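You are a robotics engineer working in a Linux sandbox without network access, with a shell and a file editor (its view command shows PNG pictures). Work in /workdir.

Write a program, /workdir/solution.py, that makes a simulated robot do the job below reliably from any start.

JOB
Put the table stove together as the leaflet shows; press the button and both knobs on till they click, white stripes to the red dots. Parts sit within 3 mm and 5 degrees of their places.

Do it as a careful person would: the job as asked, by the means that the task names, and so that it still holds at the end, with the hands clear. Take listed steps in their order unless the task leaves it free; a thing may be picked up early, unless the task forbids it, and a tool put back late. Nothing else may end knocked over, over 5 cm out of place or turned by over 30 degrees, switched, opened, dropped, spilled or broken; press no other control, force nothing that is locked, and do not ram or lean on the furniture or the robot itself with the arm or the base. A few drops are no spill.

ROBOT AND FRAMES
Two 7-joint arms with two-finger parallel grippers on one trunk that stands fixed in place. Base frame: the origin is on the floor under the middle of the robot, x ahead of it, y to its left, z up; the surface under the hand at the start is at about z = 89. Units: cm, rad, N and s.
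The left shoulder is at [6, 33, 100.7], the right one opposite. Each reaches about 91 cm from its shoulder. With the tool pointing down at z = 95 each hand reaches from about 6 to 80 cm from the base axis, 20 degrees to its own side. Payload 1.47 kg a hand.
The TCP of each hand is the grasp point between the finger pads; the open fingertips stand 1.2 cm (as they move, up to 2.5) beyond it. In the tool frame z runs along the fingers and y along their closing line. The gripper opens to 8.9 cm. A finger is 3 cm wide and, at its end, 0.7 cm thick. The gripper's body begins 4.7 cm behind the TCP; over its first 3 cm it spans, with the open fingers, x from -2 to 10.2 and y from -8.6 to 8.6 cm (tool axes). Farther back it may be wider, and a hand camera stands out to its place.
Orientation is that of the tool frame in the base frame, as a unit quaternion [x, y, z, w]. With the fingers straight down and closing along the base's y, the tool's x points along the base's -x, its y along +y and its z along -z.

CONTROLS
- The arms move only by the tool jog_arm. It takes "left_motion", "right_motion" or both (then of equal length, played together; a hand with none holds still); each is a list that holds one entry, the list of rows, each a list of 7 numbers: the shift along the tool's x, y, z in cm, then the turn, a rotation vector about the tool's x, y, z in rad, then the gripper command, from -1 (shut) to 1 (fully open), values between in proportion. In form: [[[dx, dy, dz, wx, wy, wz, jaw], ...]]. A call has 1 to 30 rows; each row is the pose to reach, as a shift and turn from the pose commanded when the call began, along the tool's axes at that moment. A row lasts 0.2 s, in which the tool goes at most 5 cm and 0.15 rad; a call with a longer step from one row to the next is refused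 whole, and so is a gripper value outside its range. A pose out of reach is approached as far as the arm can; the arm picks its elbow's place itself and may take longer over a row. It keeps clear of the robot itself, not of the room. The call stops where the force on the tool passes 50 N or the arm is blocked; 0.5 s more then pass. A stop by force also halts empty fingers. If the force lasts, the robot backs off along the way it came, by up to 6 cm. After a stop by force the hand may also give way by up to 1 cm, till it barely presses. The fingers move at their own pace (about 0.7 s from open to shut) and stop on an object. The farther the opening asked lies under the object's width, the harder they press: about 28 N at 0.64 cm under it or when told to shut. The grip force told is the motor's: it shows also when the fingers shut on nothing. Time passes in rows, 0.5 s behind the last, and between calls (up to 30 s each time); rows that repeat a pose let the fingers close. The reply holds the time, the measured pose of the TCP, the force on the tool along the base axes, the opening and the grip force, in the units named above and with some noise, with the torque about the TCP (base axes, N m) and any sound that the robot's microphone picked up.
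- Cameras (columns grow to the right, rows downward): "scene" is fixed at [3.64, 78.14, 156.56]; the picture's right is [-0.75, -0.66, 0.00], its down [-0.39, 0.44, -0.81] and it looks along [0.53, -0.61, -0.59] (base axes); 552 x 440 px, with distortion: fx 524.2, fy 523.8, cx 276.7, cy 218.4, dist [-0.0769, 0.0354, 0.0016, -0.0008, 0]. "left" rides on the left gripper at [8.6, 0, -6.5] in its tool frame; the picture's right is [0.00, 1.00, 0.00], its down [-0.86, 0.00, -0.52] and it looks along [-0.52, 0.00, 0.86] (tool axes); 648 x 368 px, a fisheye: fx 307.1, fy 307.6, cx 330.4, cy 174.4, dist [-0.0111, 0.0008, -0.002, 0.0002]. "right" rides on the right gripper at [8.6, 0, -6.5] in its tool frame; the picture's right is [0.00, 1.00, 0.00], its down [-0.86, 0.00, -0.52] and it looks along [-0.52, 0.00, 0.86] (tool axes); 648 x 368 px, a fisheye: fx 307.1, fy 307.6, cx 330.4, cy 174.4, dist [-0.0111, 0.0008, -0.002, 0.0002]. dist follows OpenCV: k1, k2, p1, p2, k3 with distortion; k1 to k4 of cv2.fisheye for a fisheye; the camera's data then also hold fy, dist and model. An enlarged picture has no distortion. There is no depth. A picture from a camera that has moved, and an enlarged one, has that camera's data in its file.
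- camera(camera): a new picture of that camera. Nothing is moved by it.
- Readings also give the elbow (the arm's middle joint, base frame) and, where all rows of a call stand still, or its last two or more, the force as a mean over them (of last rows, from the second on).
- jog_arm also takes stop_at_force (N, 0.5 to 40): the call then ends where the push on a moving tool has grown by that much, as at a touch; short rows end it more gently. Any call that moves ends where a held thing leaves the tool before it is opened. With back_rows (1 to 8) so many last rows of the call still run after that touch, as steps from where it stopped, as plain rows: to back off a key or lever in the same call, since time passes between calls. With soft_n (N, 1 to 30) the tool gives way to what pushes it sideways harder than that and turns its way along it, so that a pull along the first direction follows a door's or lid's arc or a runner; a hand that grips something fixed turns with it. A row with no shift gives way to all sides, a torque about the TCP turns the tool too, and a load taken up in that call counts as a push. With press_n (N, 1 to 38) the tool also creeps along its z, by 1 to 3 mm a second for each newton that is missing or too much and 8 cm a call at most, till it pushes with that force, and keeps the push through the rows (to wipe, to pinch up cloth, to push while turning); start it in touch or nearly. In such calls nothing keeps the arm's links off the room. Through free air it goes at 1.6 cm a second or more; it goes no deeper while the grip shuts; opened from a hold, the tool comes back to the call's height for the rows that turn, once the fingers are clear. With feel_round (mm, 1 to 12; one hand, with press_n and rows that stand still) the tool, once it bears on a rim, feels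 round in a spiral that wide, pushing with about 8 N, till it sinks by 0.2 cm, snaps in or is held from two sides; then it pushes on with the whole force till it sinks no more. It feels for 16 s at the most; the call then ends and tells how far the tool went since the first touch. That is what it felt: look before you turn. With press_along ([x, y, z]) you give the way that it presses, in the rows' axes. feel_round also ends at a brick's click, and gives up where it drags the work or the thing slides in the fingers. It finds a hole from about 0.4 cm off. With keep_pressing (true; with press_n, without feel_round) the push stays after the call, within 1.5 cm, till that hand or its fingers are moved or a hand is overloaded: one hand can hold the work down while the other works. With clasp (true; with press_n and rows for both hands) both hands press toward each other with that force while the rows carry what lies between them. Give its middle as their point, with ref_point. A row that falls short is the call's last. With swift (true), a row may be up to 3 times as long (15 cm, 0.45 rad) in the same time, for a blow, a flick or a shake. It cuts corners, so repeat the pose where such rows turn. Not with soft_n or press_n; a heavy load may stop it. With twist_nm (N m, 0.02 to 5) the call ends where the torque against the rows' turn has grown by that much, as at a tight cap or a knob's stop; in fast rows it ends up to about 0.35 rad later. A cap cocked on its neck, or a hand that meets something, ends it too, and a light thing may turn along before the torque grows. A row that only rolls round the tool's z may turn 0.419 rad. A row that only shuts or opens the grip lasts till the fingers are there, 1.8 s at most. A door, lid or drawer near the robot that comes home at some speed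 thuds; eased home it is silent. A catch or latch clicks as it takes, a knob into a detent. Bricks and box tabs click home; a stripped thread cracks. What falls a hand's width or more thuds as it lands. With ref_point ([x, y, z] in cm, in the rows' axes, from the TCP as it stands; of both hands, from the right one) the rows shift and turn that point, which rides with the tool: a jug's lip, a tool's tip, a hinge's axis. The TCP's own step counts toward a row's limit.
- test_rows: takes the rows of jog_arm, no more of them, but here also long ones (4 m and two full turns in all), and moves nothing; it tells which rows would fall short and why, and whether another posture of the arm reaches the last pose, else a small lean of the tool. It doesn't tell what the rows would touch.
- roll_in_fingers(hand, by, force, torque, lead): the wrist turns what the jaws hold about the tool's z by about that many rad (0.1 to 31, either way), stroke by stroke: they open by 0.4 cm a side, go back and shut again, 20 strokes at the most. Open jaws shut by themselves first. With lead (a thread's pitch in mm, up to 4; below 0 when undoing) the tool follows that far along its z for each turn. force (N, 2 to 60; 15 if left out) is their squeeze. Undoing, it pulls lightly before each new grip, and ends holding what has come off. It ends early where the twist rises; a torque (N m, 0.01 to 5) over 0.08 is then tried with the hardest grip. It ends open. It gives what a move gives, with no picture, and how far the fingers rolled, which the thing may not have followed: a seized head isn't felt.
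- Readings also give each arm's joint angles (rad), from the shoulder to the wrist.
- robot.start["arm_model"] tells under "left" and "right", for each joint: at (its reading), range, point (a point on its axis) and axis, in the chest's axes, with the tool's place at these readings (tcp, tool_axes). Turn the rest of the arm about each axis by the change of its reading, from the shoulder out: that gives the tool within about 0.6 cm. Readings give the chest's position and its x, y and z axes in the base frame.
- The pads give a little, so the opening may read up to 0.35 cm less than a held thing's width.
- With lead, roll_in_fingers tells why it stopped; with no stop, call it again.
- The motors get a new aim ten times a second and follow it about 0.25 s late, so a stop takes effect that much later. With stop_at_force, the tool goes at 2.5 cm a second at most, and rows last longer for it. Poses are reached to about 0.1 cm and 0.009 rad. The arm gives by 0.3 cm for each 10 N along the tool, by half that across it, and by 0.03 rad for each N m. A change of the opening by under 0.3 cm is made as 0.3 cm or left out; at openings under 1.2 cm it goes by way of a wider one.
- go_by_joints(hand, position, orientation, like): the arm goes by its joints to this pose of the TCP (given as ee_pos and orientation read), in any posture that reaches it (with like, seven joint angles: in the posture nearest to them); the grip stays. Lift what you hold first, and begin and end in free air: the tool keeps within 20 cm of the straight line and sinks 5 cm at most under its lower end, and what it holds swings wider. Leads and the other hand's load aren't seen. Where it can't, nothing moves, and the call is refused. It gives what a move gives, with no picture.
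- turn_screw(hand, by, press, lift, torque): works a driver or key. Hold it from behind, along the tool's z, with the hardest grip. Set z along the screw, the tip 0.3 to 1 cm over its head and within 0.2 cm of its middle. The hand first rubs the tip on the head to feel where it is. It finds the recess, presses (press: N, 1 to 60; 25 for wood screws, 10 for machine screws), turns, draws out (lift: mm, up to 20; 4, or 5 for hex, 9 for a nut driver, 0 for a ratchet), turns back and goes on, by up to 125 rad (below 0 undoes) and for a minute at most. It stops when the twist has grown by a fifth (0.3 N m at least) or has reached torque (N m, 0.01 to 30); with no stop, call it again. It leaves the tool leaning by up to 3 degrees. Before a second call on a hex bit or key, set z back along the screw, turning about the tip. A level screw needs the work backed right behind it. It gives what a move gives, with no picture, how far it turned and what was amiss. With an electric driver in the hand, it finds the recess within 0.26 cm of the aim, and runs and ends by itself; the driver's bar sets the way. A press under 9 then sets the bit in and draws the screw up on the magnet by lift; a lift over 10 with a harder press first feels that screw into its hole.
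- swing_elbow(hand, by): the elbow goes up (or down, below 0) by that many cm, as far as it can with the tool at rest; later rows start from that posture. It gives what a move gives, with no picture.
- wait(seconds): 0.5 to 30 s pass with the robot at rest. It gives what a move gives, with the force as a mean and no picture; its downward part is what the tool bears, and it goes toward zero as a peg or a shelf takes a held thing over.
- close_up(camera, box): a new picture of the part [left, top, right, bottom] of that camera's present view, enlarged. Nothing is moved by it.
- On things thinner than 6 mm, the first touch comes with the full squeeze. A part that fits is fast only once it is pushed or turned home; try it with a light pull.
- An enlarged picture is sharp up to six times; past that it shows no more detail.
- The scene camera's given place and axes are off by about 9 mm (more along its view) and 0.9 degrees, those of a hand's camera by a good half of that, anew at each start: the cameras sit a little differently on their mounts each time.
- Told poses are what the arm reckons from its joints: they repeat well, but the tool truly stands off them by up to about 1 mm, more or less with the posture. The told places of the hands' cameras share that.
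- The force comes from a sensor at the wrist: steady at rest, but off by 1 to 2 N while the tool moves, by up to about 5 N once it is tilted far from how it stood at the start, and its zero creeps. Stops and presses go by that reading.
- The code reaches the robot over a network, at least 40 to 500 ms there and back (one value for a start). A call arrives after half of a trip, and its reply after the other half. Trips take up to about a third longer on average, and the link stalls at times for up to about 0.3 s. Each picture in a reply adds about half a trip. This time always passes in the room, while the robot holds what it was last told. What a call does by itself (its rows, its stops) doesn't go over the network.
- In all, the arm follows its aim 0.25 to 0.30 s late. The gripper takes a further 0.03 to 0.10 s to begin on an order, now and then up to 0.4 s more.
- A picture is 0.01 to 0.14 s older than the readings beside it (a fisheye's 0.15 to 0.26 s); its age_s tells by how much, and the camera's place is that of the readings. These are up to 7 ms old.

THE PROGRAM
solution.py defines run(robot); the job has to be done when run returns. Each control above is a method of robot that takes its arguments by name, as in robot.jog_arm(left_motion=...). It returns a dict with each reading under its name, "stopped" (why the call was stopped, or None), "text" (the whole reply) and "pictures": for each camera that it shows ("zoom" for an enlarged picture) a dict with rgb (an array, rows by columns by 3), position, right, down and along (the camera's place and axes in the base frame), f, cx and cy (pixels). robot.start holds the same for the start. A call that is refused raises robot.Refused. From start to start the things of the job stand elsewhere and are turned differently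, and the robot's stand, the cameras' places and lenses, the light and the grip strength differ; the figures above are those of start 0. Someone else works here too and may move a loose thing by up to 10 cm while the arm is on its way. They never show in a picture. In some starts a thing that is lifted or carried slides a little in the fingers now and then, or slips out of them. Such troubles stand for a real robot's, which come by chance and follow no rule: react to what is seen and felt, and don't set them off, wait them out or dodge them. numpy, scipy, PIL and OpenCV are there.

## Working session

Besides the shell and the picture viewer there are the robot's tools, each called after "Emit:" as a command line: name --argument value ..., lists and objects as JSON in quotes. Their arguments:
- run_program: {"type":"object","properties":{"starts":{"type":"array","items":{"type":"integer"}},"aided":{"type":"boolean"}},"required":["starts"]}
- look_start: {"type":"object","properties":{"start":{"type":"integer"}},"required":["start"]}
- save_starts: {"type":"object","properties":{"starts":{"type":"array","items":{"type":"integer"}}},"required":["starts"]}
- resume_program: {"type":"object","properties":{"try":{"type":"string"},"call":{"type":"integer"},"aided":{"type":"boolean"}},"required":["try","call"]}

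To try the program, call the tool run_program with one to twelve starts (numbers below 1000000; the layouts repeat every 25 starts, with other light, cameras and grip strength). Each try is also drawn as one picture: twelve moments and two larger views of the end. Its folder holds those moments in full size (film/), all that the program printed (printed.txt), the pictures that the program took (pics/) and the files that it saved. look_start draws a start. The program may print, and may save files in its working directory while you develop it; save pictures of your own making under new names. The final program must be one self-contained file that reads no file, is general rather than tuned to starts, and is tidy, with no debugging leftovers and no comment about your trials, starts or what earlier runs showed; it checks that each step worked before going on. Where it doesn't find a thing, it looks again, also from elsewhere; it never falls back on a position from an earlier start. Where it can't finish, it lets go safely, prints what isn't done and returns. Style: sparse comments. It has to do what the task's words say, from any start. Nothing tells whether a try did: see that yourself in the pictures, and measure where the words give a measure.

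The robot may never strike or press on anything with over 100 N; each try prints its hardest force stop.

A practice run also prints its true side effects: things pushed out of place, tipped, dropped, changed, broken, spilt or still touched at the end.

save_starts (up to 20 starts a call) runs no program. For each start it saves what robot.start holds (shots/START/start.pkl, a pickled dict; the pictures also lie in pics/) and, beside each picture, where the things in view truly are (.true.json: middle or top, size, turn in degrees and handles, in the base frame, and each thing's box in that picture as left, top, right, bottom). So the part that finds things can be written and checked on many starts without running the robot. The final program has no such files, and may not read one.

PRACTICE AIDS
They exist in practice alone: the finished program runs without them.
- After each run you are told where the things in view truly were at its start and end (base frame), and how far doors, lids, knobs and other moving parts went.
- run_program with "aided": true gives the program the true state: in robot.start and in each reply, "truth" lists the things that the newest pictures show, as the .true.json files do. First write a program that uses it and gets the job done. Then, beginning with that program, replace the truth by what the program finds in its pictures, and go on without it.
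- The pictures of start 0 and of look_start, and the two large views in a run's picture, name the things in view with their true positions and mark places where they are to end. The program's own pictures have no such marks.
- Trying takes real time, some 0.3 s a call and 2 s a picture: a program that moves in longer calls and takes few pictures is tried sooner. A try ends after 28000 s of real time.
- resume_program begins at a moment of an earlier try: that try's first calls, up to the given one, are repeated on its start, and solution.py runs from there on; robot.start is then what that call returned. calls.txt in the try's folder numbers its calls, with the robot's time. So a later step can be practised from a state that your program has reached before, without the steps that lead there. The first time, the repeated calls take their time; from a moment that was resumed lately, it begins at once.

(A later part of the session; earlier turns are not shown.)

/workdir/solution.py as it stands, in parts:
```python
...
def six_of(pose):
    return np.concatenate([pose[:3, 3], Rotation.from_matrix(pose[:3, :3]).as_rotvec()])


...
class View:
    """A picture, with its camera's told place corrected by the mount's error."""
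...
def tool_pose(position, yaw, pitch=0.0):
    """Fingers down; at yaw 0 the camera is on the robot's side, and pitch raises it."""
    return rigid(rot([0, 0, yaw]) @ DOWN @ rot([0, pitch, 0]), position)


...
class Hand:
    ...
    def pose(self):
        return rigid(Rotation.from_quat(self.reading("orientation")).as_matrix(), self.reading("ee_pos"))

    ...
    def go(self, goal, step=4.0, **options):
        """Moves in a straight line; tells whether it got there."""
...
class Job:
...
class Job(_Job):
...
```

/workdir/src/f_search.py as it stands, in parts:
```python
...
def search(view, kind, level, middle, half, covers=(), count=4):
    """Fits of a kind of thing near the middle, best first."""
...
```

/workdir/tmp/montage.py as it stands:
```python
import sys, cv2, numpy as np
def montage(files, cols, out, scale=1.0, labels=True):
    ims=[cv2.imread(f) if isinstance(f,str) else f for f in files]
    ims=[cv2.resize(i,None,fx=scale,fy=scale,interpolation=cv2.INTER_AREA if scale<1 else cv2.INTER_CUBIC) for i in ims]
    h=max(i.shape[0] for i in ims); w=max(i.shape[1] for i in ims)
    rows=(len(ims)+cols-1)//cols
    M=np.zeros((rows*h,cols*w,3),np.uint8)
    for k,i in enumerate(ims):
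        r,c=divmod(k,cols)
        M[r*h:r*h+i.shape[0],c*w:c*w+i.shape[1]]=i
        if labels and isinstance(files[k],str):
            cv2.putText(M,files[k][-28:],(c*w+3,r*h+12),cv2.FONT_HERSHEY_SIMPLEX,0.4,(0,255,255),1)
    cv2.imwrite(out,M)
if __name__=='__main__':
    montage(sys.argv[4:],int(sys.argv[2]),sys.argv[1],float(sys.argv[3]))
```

```bash
cd /workdir; cat > tmp/held.py <<'E'
import sys,re,glob,numpy as np
for f in sys.argv[1:]:
    print(f); k=0
    for l in open(f):
        if l.startswith('STEP'): n=l[5:].split(' call')[0]; k=0
        if l.startswith(' held'):
            k+=1
            m=re.match(r' held (\S+) \[(.*?)\] loose (\S+) \[(.*?)\] w (\S+)(.*)',l)
            a=np.array(m[2].split(),float); b=np.array(m[4].split(),float)
            if (k>1 and (abs(a[:3]).max()>0.07 or abs(a[3:]).max()>0.03)) or float(m[1])<0.6 or float(m[3])>float(m[1])+0.12: print('  ',n,k,l.strip()[:200])
        if l.startswith(' examine') and 'examined' not in l:
            m=re.match(r' examine \[\((\S+),',l)
            if not m or float(m[1])<0.65: print('  ',n,l.strip())
        if l.startswith((' examined',' check',' stove')) and float(l.split()[1])<0.66: print('  ',n,l.strip())
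E
python3 tmp/held.py runs/007_start*/printed.txt
```

```text
runs/007_start1/printed.txt
   large crown (left) examined 0.53 [59.497 47.849 89.361  0.006  0.013  0.   ] TRUE d=[-0.016  0.059  0.039] yaw -5.0 tilt 0
   large crown (left) 1 held 0.56 [ 0.039  0.043 -0.036  0.002 -0.    -0.   ] loose 0.39 [-0.12   0.038 -0.332  0.    -0.039 -0.   ] w 5.55 TRUE d=[ 0.027  0.087 -0.005] yaw -5.0 tilt 0
   small lid (right) examined 0.6 [ 58.839 -30.475  89.243  -0.027   0.023   0.   ] TRUE d=[0.044 0.055 0.108] yaw 6.0 tilt 0
   small lid (right) 2 held 0.69 [ 0.006  0.004 -0.025 -0.001 -0.036  0.   ] loose 0.73 [-0.03   0.004 -0.091 -0.001 -0.025  0.   ] w 4.67 TRUE d=[-0.059  0.053  0.005] yaw 6.0 tilt 0
   small lid (right) check 0.48 [ 0.055  0.028 -0.07   0.067 -0.037  0.   ] TRUE d=[ 0.011 -0.012 -0.046] yaw 41.0 tilt 0
   knob (left) 3 held 0.7 [ 0.004  0.003 -0.002  0.     0.001 -0.004] loose 0.84 [-0.091 -0.001 -0.127  0.002 -0.012 -0.007] w 1.22 TRUE d=[-0.04   0.065 -0.045] yaw 4.0 tilt 1
   knob (right) examine []
runs/007_start2/printed.txt
   large lid (left) check 0.57 [-0.025 -0.099 -0.015  0.002  0.002 -0.   ] TRUE d=[-0.033 -0.006 -0.071] yaw 126.0 tilt 0
   small lid (right) 2 held 0.59 [-0.013 -0.001 -0.01   0.002 -0.    -0.   ] loose 0.62 [-0.051 -0.006 -0.06  -0.002  0.001  0.   ] w 4.66 TRUE d=[-0.039  0.001  0.032] yaw 2.0 tilt 0
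   small lid (right) 4 held 0.47 [0.098 0.021 0.002 0.    0.031 0.   ] loose 0.74 [ 0.264 -0.038 -0.164  0.019  0.177  0.   ] w 4.66 TRUE d=[-0.137 -0.086 -0.055] yaw 28.0 tilt 0
   grate (left) 2 held 0.93 [ 0.038  0.003 -0.125 -0.002  0.099 -0.001] loose 0.94 [ 0.035  0.004 -0.134 -0.003  0.099 -0.001] w 0.59 TRUE d=[-0.049  0.063  0.003] yaw -6.0 tilt 8
   grate (left) 3 held 0.87 [ 0.041 -0.011 -0.135  0.003  0.108 -0.002] loose 0.87 [ 0.036 -0.009 -0.148  0.002  0.107 -0.002] w 0.59 TRUE d=[-0.026  0.066 -0.054] yaw -4.0 tilt 6
   grate (right) 2 held 0.81 [ 0.043 -0.002 -0.143 -0.001  0.118 -0.001] loose 0.81 [ 0.032 -0.    -0.164 -0.001  0.116 -0.001] w 0.59 TRUE d=[-0.006 -0.033  0.048] yaw 225.0 tilt 7
   grate (right) 3 held 0.82 [ 0.04  -0.002 -0.15  -0.003  0.119 -0.001] loose 0.82 [ 0.033 -0.001 -0.162 -0.002  0.118 -0.001] w 0.59 TRUE d=[-0.081  0.084 -0.018] yaw 176.0 tilt 6
   knob (left) examine [(0.63, [40.22, 38.55, 88.94]), (0.12, [40.48, 40.28, 89.31])]
   knob (left) 2 held 0.38 [-0.001 -0.004 -0.003  0.    -0.     0.002] loose 0.38 [-0.002 -0.006 -0.004  0.001  0.     0.004] w 1.18 TRUE d=[ 0.026  0.064 -0.032] yaw -2.0 tilt 0
   button (left) 3 held 0.55 [-0.006  0.002  0.    -0.     0.    -0.   ] loose 0.55 [ 0.012  0.004  0.024 -0.001  0.006 -0.   ] w 1.78 TRUE d=[ 0.012  0.045 -0.051] yaw 50.0 tilt 0
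   button (left) 4 held 0.55 [ 0.001  0.002 -0.    -0.     0.002  0.   ] loose 0.55 [ 0.02   0.004  0.025 -0.001  0.008  0.   ] w 1.78 TRUE d=[-0.016  0.047 -0.019] yaw 49.0 tilt 0
runs/007_start3/printed.txt
   tube (left) examine []
   small crown (right) examined 0.63 [ 58.424 -36.953  89.413   0.02    0.017   0.   ] TRUE d=[ 0.051 -0.118 -0.012] yaw 5.0 tilt 0
   large lid (left) 4 held 0.69 [ 0.345 -0.05   0.006 -0.001  0.092 -0.   ] loose 0.71 [ 0.13   0.002 -0.26  -0.     0.143 -0.   ] w 5.72 TRUE d=[-0.272  0.253 -0.068] yaw 208.0 tilt 1
   small lid (right) 4 held 0.55 [ 0.153  0.009  0.008 -0.     0.049 -0.   ] loose 0.63 [ 0.306  0.007  0.153  0.002  0.029 -0.   ] w 4.67 TRUE d=[-0.145 -0.16   0.007] yaw 35.0 tilt 0
   grate (left) 2 held 0.89 [ 0.031 -0.001 -0.124  0.001  0.098  0.   ] loose 0.9 [ 0.023 -0.    -0.137  0.001  0.096  0.   ] w 0.6 TRUE d=[-0.026  0.071  0.009] yaw 164.0 tilt 7
   grate (left) 3 held 0.93 [ 0.037  0.002 -0.124 -0.003  0.1    0.001] loose 0.93 [ 0.029  0.002 -0.137 -0.002  0.099  0.   ] w 0.6 TRUE d=[-0.061 -0.042  0.065] yaw 180.0 tilt 6
   grate (right) 2 held 0.98 [ 0.032  0.002 -0.135 -0.001  0.105  0.001] loose 0.98 [ 0.025  0.002 -0.15  -0.     0.104  0.001] w 0.6 TRUE d=[ 0.015 -0.04  -0.011] yaw 5.0 tilt 6
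   grate (right) 3 held 0.93 [ 0.031  0.003 -0.14   0.     0.107  0.001] loose 0.93 [ 0.026  0.002 -0.153  0.001  0.106  0.001] w 0.6 TRUE d=[-0.019 -0.084  0.064] yaw 0.0 tilt 6
   knob (right) examined 0.63 [ 49.316 -47.786  89.459  -0.      0.002   0.096] TRUE d=[-0.018 -0.114 -0.064] yaw 5.0 tilt 0
runs/007_start4/printed.txt
   tube (right) examined 0.61 [ 52.907 -18.714  89.418   0.003  -0.005   0.   ] TRUE d=[-0.002 -0.082 -0.018] yaw -1.0 tilt 0
   large lid (left) 1 held 0.58 [ 0.126 -0.001  0.004  0.001  0.047 -0.   ] loose 0.65 [ 0.342  0.003  0.17  -0.001  0.037  0.   ] w 5.79 TRUE d=[-0.272 -0.102 -0.069] yaw -2.0 tilt 0
   large lid (left) 2 held 0.68 [-0.178 -0.011 -0.015  0.    -0.058  0.   ] loose 0.65 [-0.201 -0.009 -0.044  0.    -0.054 -0.   ] w 5.79 TRUE d=[-0.041 -0.053  0.01 ] yaw -2.0 tilt 0
   large lid (left) 3 held 0.43 [ 0.154 -0.049  0.001 -0.001  0.041 -0.   ] loose 0.56 [ 0.407 -0.003  0.269  0.002  0.008 -0.   ] w 5.79 TRUE d=[-0.336  0.124 -0.068] yaw -21.0 tilt 3
   large lid (left) 4 held 0.47 [-0.025  0.017  0.003  0.    -0.007 -0.   ] loose 0.63 [ 0.134  0.042  0.222  0.003 -0.043 -0.   ] w 5.79 TRUE d=[-0.368  0.113 -0.08 ] yaw -21.0 tilt 5
   small lid (right) 4 held 0.51 [ 0.311 -0.006  0.005 -0.002  0.117 -0.   ] loose 0.68 [ 0.507  0.05   0.265  0.003  0.06  -0.   ] w 4.67 TRUE d=[-0.324 -0.159  0.013] yaw 25.0 tilt 0
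   knob (right) check 0.56 [ 0.057  0.08   0.202 -0.018 -0.001 -0.043] TRUE d=[0.008 0.077 0.091] yaw -4.0 tilt 0
runs/007_start5/printed.txt
   large crown (left) 2 held 0.79 [-0.004  0.003 -0.083 -0.002 -0.003 -0.   ] loose 0.81 [-0.009  0.003 -0.088 -0.003 -0.003 -0.   ] w 5.57 TRUE d=[-0.028 -0.082 -0.045] yaw 5.0 tilt 0
   large crown (left) 3 held 0.74 [-0.004 -0.001 -0.081 -0.001 -0.007  0.   ] loose 0.82 [-0.006  0.001 -0.093 -0.003 -0.001  0.   ] w 5.57 TRUE d=[-0.036 -0.055 -0.007] yaw -51.0 tilt 0
   large lid (left) 4 held 0.55 [0.351 0.03  0.001 0.001 0.094 0.   ] loose 0.58 [ 0.221  0.011 -0.171 -0.005  0.131  0.   ] w 5.71 TRUE d=[-0.325 -0.013 -0.031] yaw -70.0 tilt 0
   grate (right) 2 held 0.86 [ 0.036  0.001 -0.122 -0.003  0.092  0.001] loose 0.86 [ 0.028  0.001 -0.134 -0.003  0.091  0.001] w 0.6 TRUE d=[ 0.028 -0.061  0.004] yaw 121.0 tilt 6
   grate (right) 3 held 0.61 [ 0.11  -0.105 -0.074  0.001  0.111 -0.004] loose 0.82 [ 0.04   0.    -0.18  -0.004  0.122  0.002] w 0.6 TRUE d=[-0.076  0.05  -0.083] yaw 93.0 tilt 6
   grate (right) 4 held 0.8 [-0.055  0.103 -0.105 -0.001  0.012  0.005] loose 0.82 [-0.06   0.104 -0.115 -0.001  0.011  0.005] w 0.6 TRUE d=[ 0.05  -0.054  0.012] yaw 94.0 tilt 1
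   knob (left) examined 0.62 [46.613 30.786 89.345  0.001  0.005 -0.005] TRUE d=[ 0.081 -0.085  0.05 ] yaw 0.0 tilt 0
runs/007_start6/printed.txt
   tube (right) examined 0.65 [ 47.593 -22.331  89.382  -0.003  -0.038   0.   ] TRUE d=[-0.052 -0.072  0.018] yaw 254.0 tilt 0
   large crown (left) examined 0.64 [55.096 43.007 89.42  -0.036 -0.014  0.   ] TRUE d=[-0.076  0.039 -0.019] yaw 3.0 tilt 0
   small crown (right) examined 0.63 [ 55.168 -25.072  89.417   0.015   0.02    0.   ] TRUE d=[ 0.002 -0.006 -0.017] yaw -87.0 tilt 0
   large lid (left) 4 held 0.51 [ 0.304 -0.024  0.002  0.001  0.084 -0.   ] loose 0.62 [ 0.002 -0.04  -0.408 -0.012  0.169 -0.   ] w 5.81 TRUE d=[-0.328  0.048 -0.062] yaw 68.0 tilt 0
   small lid (right) check 0.45 [-0.062  0.079  0.119 -0.019  0.025  0.   ] TRUE d=[-0.115  0.056 -0.068] yaw 29.0 tilt 0
   grate (right) examined 0.61 [ 71.565 -31.992  89.21    0.027   0.012   0.774] TRUE d=[-0.02  -0.056 -0.009] yaw -46.0 tilt 2
   grate (right) 2 held 0.88 [ 0.015 -0.001 -0.06  -0.002  0.042 -0.001] loose 0.88 [ 0.013 -0.002 -0.068 -0.001  0.041 -0.001] w 0.59 TRUE d=[-0.068 -0.031  0.042] yaw -45.0 tilt 3
   grate (right) 3 held 0.9 [ 0.033 -0.002 -0.141  0.001  0.104  0.   ] loose 0.9 [ 0.029 -0.003 -0.153  0.001  0.103  0.   ] w 0.59 TRUE d=[-0.036  0.006  0.043] yaw 265.0 tilt 6
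   knob (left) examine []
   knob (left) examined 0.5 [54.422 35.328 89.314  0.01   0.022 -0.047] TRUE d=[-0.048 -0.016  0.081] yaw -2.0 tilt 0
   button (left) 4 held 0.55 [-0.07  -0.     0.002  0.    -0.01   0.   ] loose 0.93 [ 0.002 -0.001  0.117  0.     0.003 -0.   ] w 1.78 TRUE d=[-0.018 -0.037  0.084] yaw 28.0 tilt 0
```

```bash
cd /workdir/runs; cat > ../tmp/pick.py <<'E'
import sys,glob,re
from montage import montage
def files(run,step,what):
    L=[(l[5:].split(' call')[0],int(l.split(' call ')[1].split()[0])) for l in open(f'/workdir/runs/{run}/printed.txt') if l.startswith('STEP')]+[('end',99999)]
    out=[]
    for (n,a),(_,b) in zip(L,L[1:]):
        if step in n: out+=[f for f in sorted(glob.glob(f'/workdir/runs/{run}/dev_*.jpg'),key=lambda f:int(f.split('dev_')[1].split('_')[0])) if a<int(f.split('dev_')[1].split('_')[0])<=b and re.search(what,f.split('dev_')[1])]
    return out
if __name__=='__main__':
    F=[]
    for a in sys.argv[3:]: F+=files(*a.split(':'))
    montage(F,int(sys.argv[1]),'/workdir/tmp/m.png',float(sys.argv[2]))
E
cd ../tmp; python3 pick.py 4 0.7 "007_start4:large lid:held" "007_start3:large lid:held" "007_start1:small lid:examined|check" "007_start6:knob (left):examined" "007_start2:knob (left):examine\."
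```

```text
(no output)
```

View /workdir/tmp/m.png

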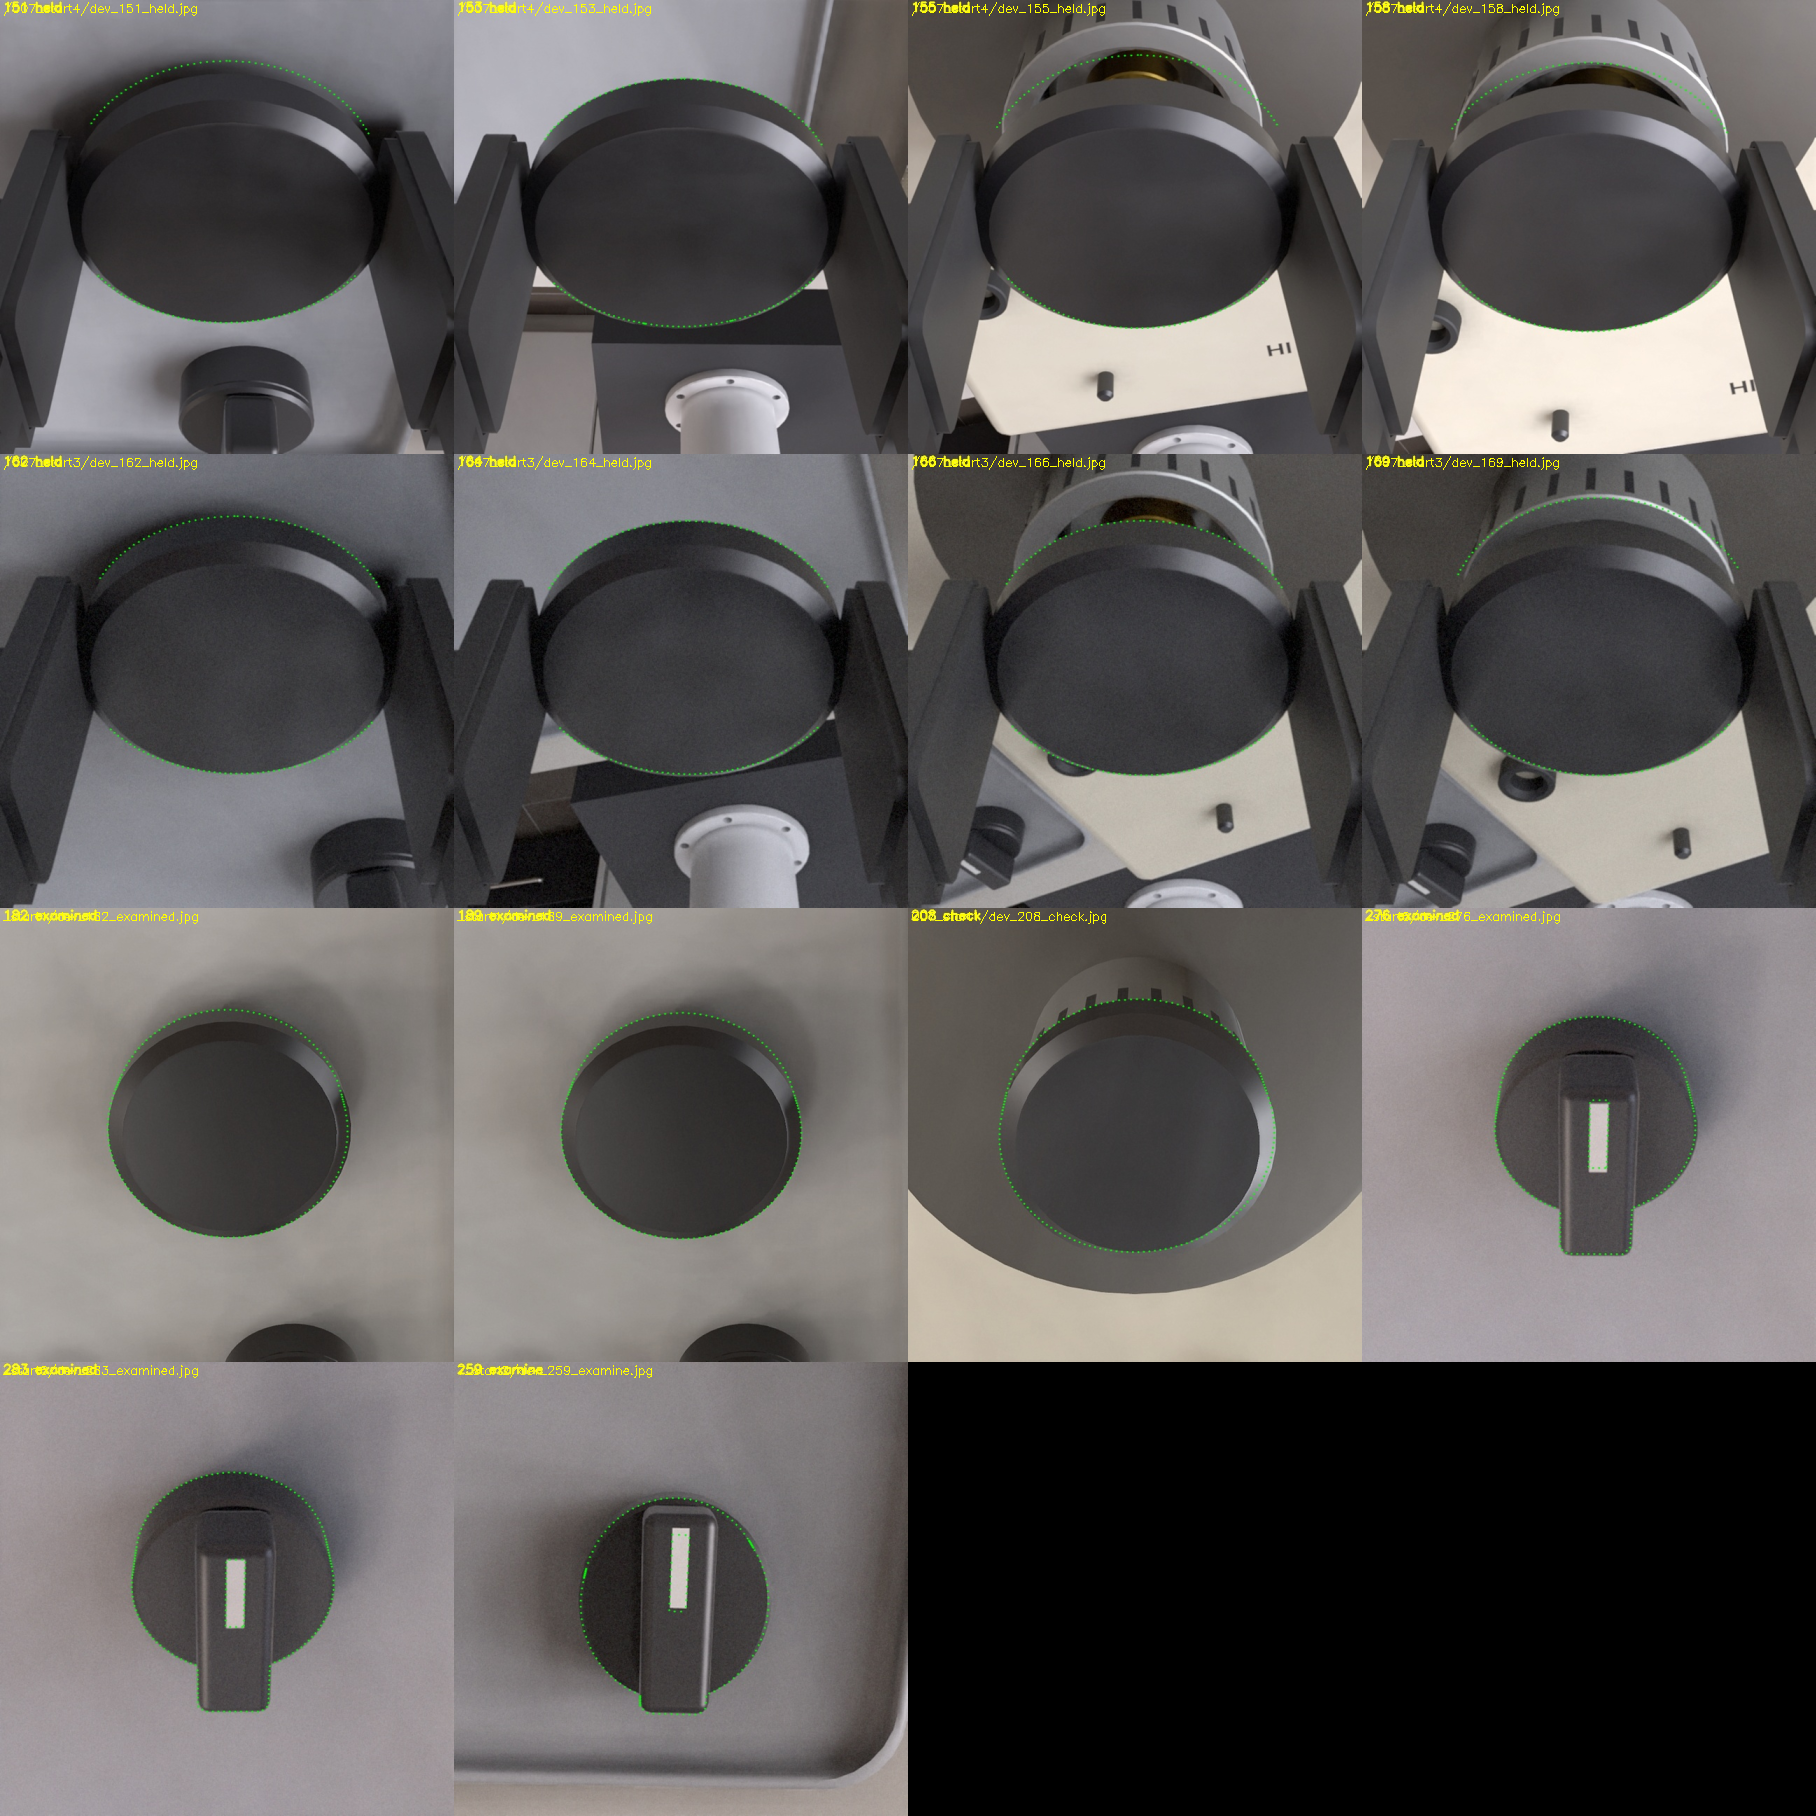

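```bash
cd /workdir; cat src/*.py > solution.py; cat >> solution.py <<'E'

def run(robot):
    job = Job(robot)
    for h in job.hands.values():
        print(h.name, 'start', six_of(h.camera), robot.start['pictures'][h.name].get('age_s'))
        def both(tag):
            a = h.pose
            v = View(robot.camera(camera=h.name)['pictures'][h.name]); z = View(robot.close_up(camera=h.name, box=[200,100,400,300])['pictures']['zoom'])
            h.state = robot.wait(seconds=0.5)
            print(tag, a[:3,3], h.pose[:3,3], six_of(np.linalg.inv(a) @ v.told), six_of(np.linalg.inv(h.pose) @ z.told))
        both('rest'); both('rest')
        for p, yaw, pitch in (((45, 25, 110), 2.0, 0), ((60, 30, 105), 3.0, 0.2), ((60, 30, 103), 3.0, 0.2), ((60.3, 30, 103), 3.0, 0.2), ((50, 40, 108), 4.0, 0), ((32, 33, 120), 2.4, 0)):
            h.go(tool_pose((p[0], p[1] * h.side, p[2]), yaw * h.side, pitch)); both('moved'); both('     ')
E
```

```text
(no output)
```

Emit:
run_program --starts '[3]' --aided true

```text
start 3: the program ran to its end; ended at 69 s after 96 calls; force stops 0; side effects: none; picture: runs/008_start3/film.png
truly, at the start (base frame, cm): table stove middle [60.7, -6.5, 92.6], turned -90.0 degrees; brass mixing tube middle [46.5, 33.1, 90.5], turned -87.0 degrees; large burner crown middle [54.1, 32.9, 90.9], turned -87.0 degrees; large burner lid middle [55.9, 23.3, 90.1], turned 133.0 degrees; stove grate middle [71.7, 26.3, 91.8], turned 74.0 degrees; brass mixing tube middle [49.9, -34.3, 90.5], turned -70.0 degrees; small burner crown middle [58.5, -37.1, 90.9], turned -85.0 degrees; small burner lid middle [56.7, -46.5, 90.1], turned -85.0 degrees; stove grate middle [70.2, -40.4, 92.0], turned -85.0 degrees; stove knob middle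 [47.2, 22.1, 90.6], turned -87.0 degrees; stove knob middle [49.3, -47.9, 90.6], turned -85.0 degrees; igniter button middle [48.8, -42.1, 90.1], turned -85.0 degrees; grey stove parts tray middle [60.3, 28.4, 89.5], turned -87.0 degrees
truly, at the end (base frame, cm): table stove middle [60.7, -6.5, 92.6], turned -90.0 degrees; brass mixing tube middle [46.5, 33.1, 90.5], turned -87.0 degrees; large burner crown middle [54.1, 32.9, 90.9], turned -87.0 degrees; large burner lid middle [55.9, 23.3, 90.1], turned 133.0 degrees; stove grate middle [71.7, 26.3, 91.8], turned 74.0 degrees; brass mixing tube middle [49.9, -34.3, 90.5], turned -70.0 degrees; small burner crown middle [58.5, -37.1, 90.9], turned -85.0 degrees; small burner lid middle [56.7, -46.5, 90.1], turned -85.0 degrees; stove grate middle [70.2, -40.4, 92.0], turned -85.0 degrees; stove knob middle [47.2, 22.1, 90.6], turned -87.0 degrees; stove knob middle [49.3, -47.9, 90.6], turned -85.0 degrees; igniter button middle [48.8, -42.1, 90.1], turned -85.0 degrees; grey stove parts tray middle [60.3, 28.4, 89.5], turned -87.0 degrees; white stove parts tray middle [62.2, -41.1, 89.5], turned -85.0 degrees
 -0.429  1.529] [ 8.714 -0.016 -6.494 -0.425 -0.429  1.528]
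      [ 49.96  40.02 107.95] [ 49.96  40.02 107.95] [ 8.713 -0.002 -6.484 -0.424 -0.429  1.528] [ 8.713 -0.002 -6.484 -0.424 -0.429  1.528]
moved [ 32.03  32.98 120.01] [ 32.03  32.98 120.  ] [ 8.626 -0.011 -6.504 -0.428 -0.426  1.529] [ 8.627 -0.025 -6.504 -0.429 -0.426  1.528]
      [ 32.03  32.98 120.  ] [ 32.03  32.98 120.  ] [ 8.634 -0.032 -6.494 -0.429 -0.426  1.528] [ 8.634 -0.032 -6.494 -0.429 -0.426  1.528]
right start [ 8.68   0.    -6.34  -0.424 -0.425  1.529] 0.213
rest [ 37.17 -12.34 116.57] [ 37.17 -12.34 116.57] [ 8.68   0.    -6.34  -0.424 -0.425  1.529] [ 8.68   0.    -6.34  -0.424 -0.425  1.529]
rest [ 37.17 -12.34 116.57] [ 37.17 -12.34 116.57] [ 8.68   0.    -6.34  -0.424 -0.425  1.529] [ 8.68   0.    -6.34  -0.424 -0.425  1.529]
moved [ 45.01 -25.   109.97] [ 45.01 -25.   109.98] [ 8.652 -0.018 -6.371 -0.425 -0.429  1.527] [ 8.648 -0.003 -6.361 -0.424 -0.429  1.529]
      [ 45.01 -25.   109.98] [ 45.01 -25.   109.98] [ 8.657 -0.007 -6.371 -0.424 -0.429  1.529] [ 8.657 -0.007 -6.371 -0.424 -0.429  1.529]
moved [ 60.02 -30.02 105.02] [ 59.99 -30.01 105.01] [ 8.638 -0.038 -6.335 -0.428 -0.429  1.528] [ 8.659 -0.02  -6.341 -0.427 -0.429  1.53 ]
      [ 59.99 -30.01 105.01] [ 59.99 -30.01 105.01] [ 8.653 -0.031 -6.352 -0.427 -0.429  1.53 ] [ 8.653 -0.031 -6.352 -0.427 -0.429  1.53 ]
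moved [ 60.01 -30.01 103.02] [ 60.   -30.   103.04] [ 8.599 -0.028 -6.343 -0.427 -0.429  1.53 ] [ 8.607 -0.027 -6.331 -0.427 -0.429  1.53 ]
      [ 60.   -30.   103.04] [ 60.   -30.   103.04] [ 8.609 -0.027 -6.341 -0.427 -0.429  1.53 ] [ 8.609 -0.027 -6.341 -0.427 -0.429  1.53 ]
moved [ 60.29 -30.02 103.02] [ 60.28 -30.01 103.02] [ 8.62  -0.035 -6.339 -0.427 -0.429  1.53 ] [ 8.619 -0.025 -6.339 -0.427 -0.429  1.53 ]
      [ 60.28 -30.01 103.02] [ 60.28 -30.01 103.02] [ 8.62  -0.035 -6.339 -0.427 -0.429  1.53 ] [ 8.62  -0.035 -6.339 -0.427 -0.429  1.53 ]
moved [ 50.01 -39.98 108.05] [ 50.01 -39.98 107.94] [ 8.605 -0.044 -6.341 -0.428 -0.425  1.528] [ 8.6   -0.006 -6.371 -0.429 -0.426  1.53 ]
      [ 50.01 -39.98 107.94] [ 50.01 -39.98 107.94] [ 8.6   -0.006 -6.381 -0.429 -0.426  1.53 ] [ 8.6   -0.006 -6.381 -0.429 -0.426  1.53 ]
moved [ 31.95 -33.02 120.01] [ 31.97 -33.02 119.98] [ 8.623 -0.042 -6.362 -0.425 -0.428  1.528] [ 8.613 -0.07  -6.386 -0.427 -0.427  1.527]
      [ 31.97 -33.02 119.98] [ 31.97 -33.02 119.99] [ 8.628 -0.056 -6.356 -0.427 -0.427  1.528] [ 8.628 -0.056 -6.346 -0.427 -0.427  1.528]
```

```bash
cd /workdir; cat runs/008_start3/printed.txt
```

```text
left start [ 8.61   0.033 -6.51  -0.423 -0.424  1.529] 0.171
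rest [ 37.31  11.81 118.65] [ 37.31  11.8  118.65] [ 8.61   0.023 -6.52  -0.423 -0.424  1.529] [ 8.62   0.033 -6.52  -0.423 -0.424  1.529]
rest [ 37.31  11.8  118.65] [ 37.31  11.81 118.65] [ 8.61   0.043 -6.51  -0.423 -0.424  1.529] [ 8.61   0.033 -6.51  -0.423 -0.424  1.529]
moved [ 44.98  25.02 110.  ] [ 44.97  25.   110.01] [ 8.61  -0.02  -6.461 -0.429 -0.426  1.529] [ 8.596 -0.038 -6.451 -0.429 -0.426  1.53 ]
      [ 44.97  25.   110.01] [ 44.97  25.   110.01] [ 8.601 -0.024 -6.451 -0.429 -0.426  1.53 ] [ 8.601 -0.024 -6.451 -0.429 -0.426  1.53 ]
moved [ 59.98  29.99 105.01] [ 59.98  30.   105.  ] [ 8.63  -0.023 -6.491 -0.428 -0.426  1.529] [ 8.634 -0.014 -6.501 -0.428 -0.426  1.529]
      [ 59.98  30.   105.  ] [ 59.98  30.   105.  ] [ 8.64  -0.025 -6.489 -0.428 -0.426  1.529] [ 8.64  -0.025 -6.489 -0.428 -0.426  1.529]
moved [ 59.95  29.98 102.95] [ 59.95  29.98 102.96] [ 8.65  -0.02  -6.494 -0.429 -0.428  1.53 ] [ 8.648 -0.02  -6.484 -0.429 -0.428  1.53 ]
      [ 59.95  29.98 102.96] [ 59.95  29.99 102.96] [ 8.648 -0.03  -6.494 -0.429 -0.427  1.53 ] [ 8.65  -0.02  -6.494 -0.429 -0.427  1.53 ]
moved [ 60.25  29.97 103.  ] [ 60.24  29.97 103.01] [ 8.656 -0.032 -6.482 -0.429 -0.427  1.53 ] [ 8.664 -0.033 -6.47  -0.429 -0.428  1.53 ]
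      [ 60.24  29.97 103.01] [ 60.24  29.97 103.01] [ 8.656 -0.032 -6.482 -0.429 -0.427  1.53 ] [ 8.656 -0.032 -6.482 -0.429 -0.427  1.53 ]
moved [ 49.95  40.03 107.97] [ 49.96  40.02 107.95] [ 8.713  0.014 -6.474 -0.424 -0.429  1.529] [ 8.714 -0.016 -6.494 -0.425 -0.429  1.528]
      [ 49.96  40.02 107.95] [ 49.96  40.02 107.95] [ 8.713 -0.002 -6.484 -0.424 -0.429  1.528] [ 8.713 -0.002 -6.484 -0.424 -0.429  1.528]
moved [ 32.03  32.98 120.01] [ 32.03  32.98 120.  ] [ 8.626 -0.011 -6.504 -0.428 -0.426  1.529] [ 8.627 -0.025 -6.504 -0.429 -0.426  1.528]
      [ 32.03  32.98 120.  ] [ 32.03  32.98 120.  ] [ 8.634 -0.032 -6.494 -0.429 -0.426  1.528] [ 8.634 -0.032 -6.494 -0.429 -0.426  1.528]
right start [ 8.68   0.    -6.34  -0.424 -0.425  1.529] 0.213
rest [ 37.17 -12.34 116.57] [ 37.17 -12.34 116.57] [ 8.68   0.    -6.34  -0.424 -0.425  1.529] [ 8.68   0.    -6.34  -0.424 -0.425  1.529]
rest [ 37.17 -12.34 116.57] [ 37.17 -12.34 116.57] [ 8.68   0.    -6.34  -0.424 -0.425  1.529] [ 8.68   0.    -6.34  -0.424 -0.425  1.529]
moved [ 45.01 -25.   109.97] [ 45.01 -25.   109.98] [ 8.652 -0.018 -6.371 -0.425 -0.429  1.527] [ 8.648 -0.003 -6.361 -0.424 -0.429  1.529]
      [ 45.01 -25.   109.98] [ 45.01 -25.   109.98] [ 8.657 -0.007 -6.371 -0.424 -0.429  1.529] [ 8.657 -0.007 -6.371 -0.424 -0.429  1.529]
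moved [ 60.02 -30.02 105.02] [ 59.99 -30.01 105.01] [ 8.638 -0.038 -6.335 -0.428 -0.429  1.528] [ 8.659 -0.02  -6.341 -0.427 -0.429  1.53 ]
      [ 59.99 -30.01 105.01] [ 59.99 -30.01 105.01] [ 8.653 -0.031 -6.352 -0.427 -0.429  1.53 ] [ 8.653 -0.031 -6.352 -0.427 -0.429  1.53 ]
moved [ 60.01 -30.01 103.02] [ 60.   -30.   103.04] [ 8.599 -0.028 -6.343 -0.427 -0.429  1.53 ] [ 8.607 -0.027 -6.331 -0.427 -0.429  1.53 ]
      [ 60.   -30.   103.04] [ 60.   -30.   103.04] [ 8.609 -0.027 -6.341 -0.427 -0.429  1.53 ] [ 8.609 -0.027 -6.341 -0.427 -0.429  1.53 ]
moved [ 60.29 -30.02 103.02] [ 60.28 -30.01 103.02] [ 8.62  -0.035 -6.339 -0.427 -0.429  1.53 ] [ 8.619 -0.025 -6.339 -0.427 -0.429  1.53 ]
      [ 60.28 -30.01 103.02] [ 60.28 -30.01 103.02] [ 8.62  -0.035 -6.339 -0.427 -0.429  1.53 ] [ 8.62  -0.035 -6.339 -0.427 -0.429  1.53 ]
moved [ 50.01 -39.98 108.05] [ 50.01 -39.98 107.94] [ 8.605 -0.044 -6.341 -0.428 -0.425  1.528] [ 8.6   -0.006 -6.371 -0.429 -0.426  1.53 ]
      [ 50.01 -39.98 107.94] [ 50.01 -39.98 107.94] [ 8.6   -0.006 -6.381 -0.429 -0.426  1.53 ] [ 8.6   -0.006 -6.381 -0.429 -0.426  1.53 ]
moved [ 31.95 -33.02 120.01] [ 31.97 -33.02 119.98] [ 8.623 -0.042 -6.362 -0.425 -0.428  1.528] [ 8.613 -0.07  -6.386 -0.427 -0.427  1.527]
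      [ 31.97 -33.02 119.98] [ 31.97 -33.02 119.99] [ 8.628 -0.056 -6.356 -0.427 -0.427  1.528] [ 8.628 -0.056 -6.346 -0.427 -0.427  1.528]
```

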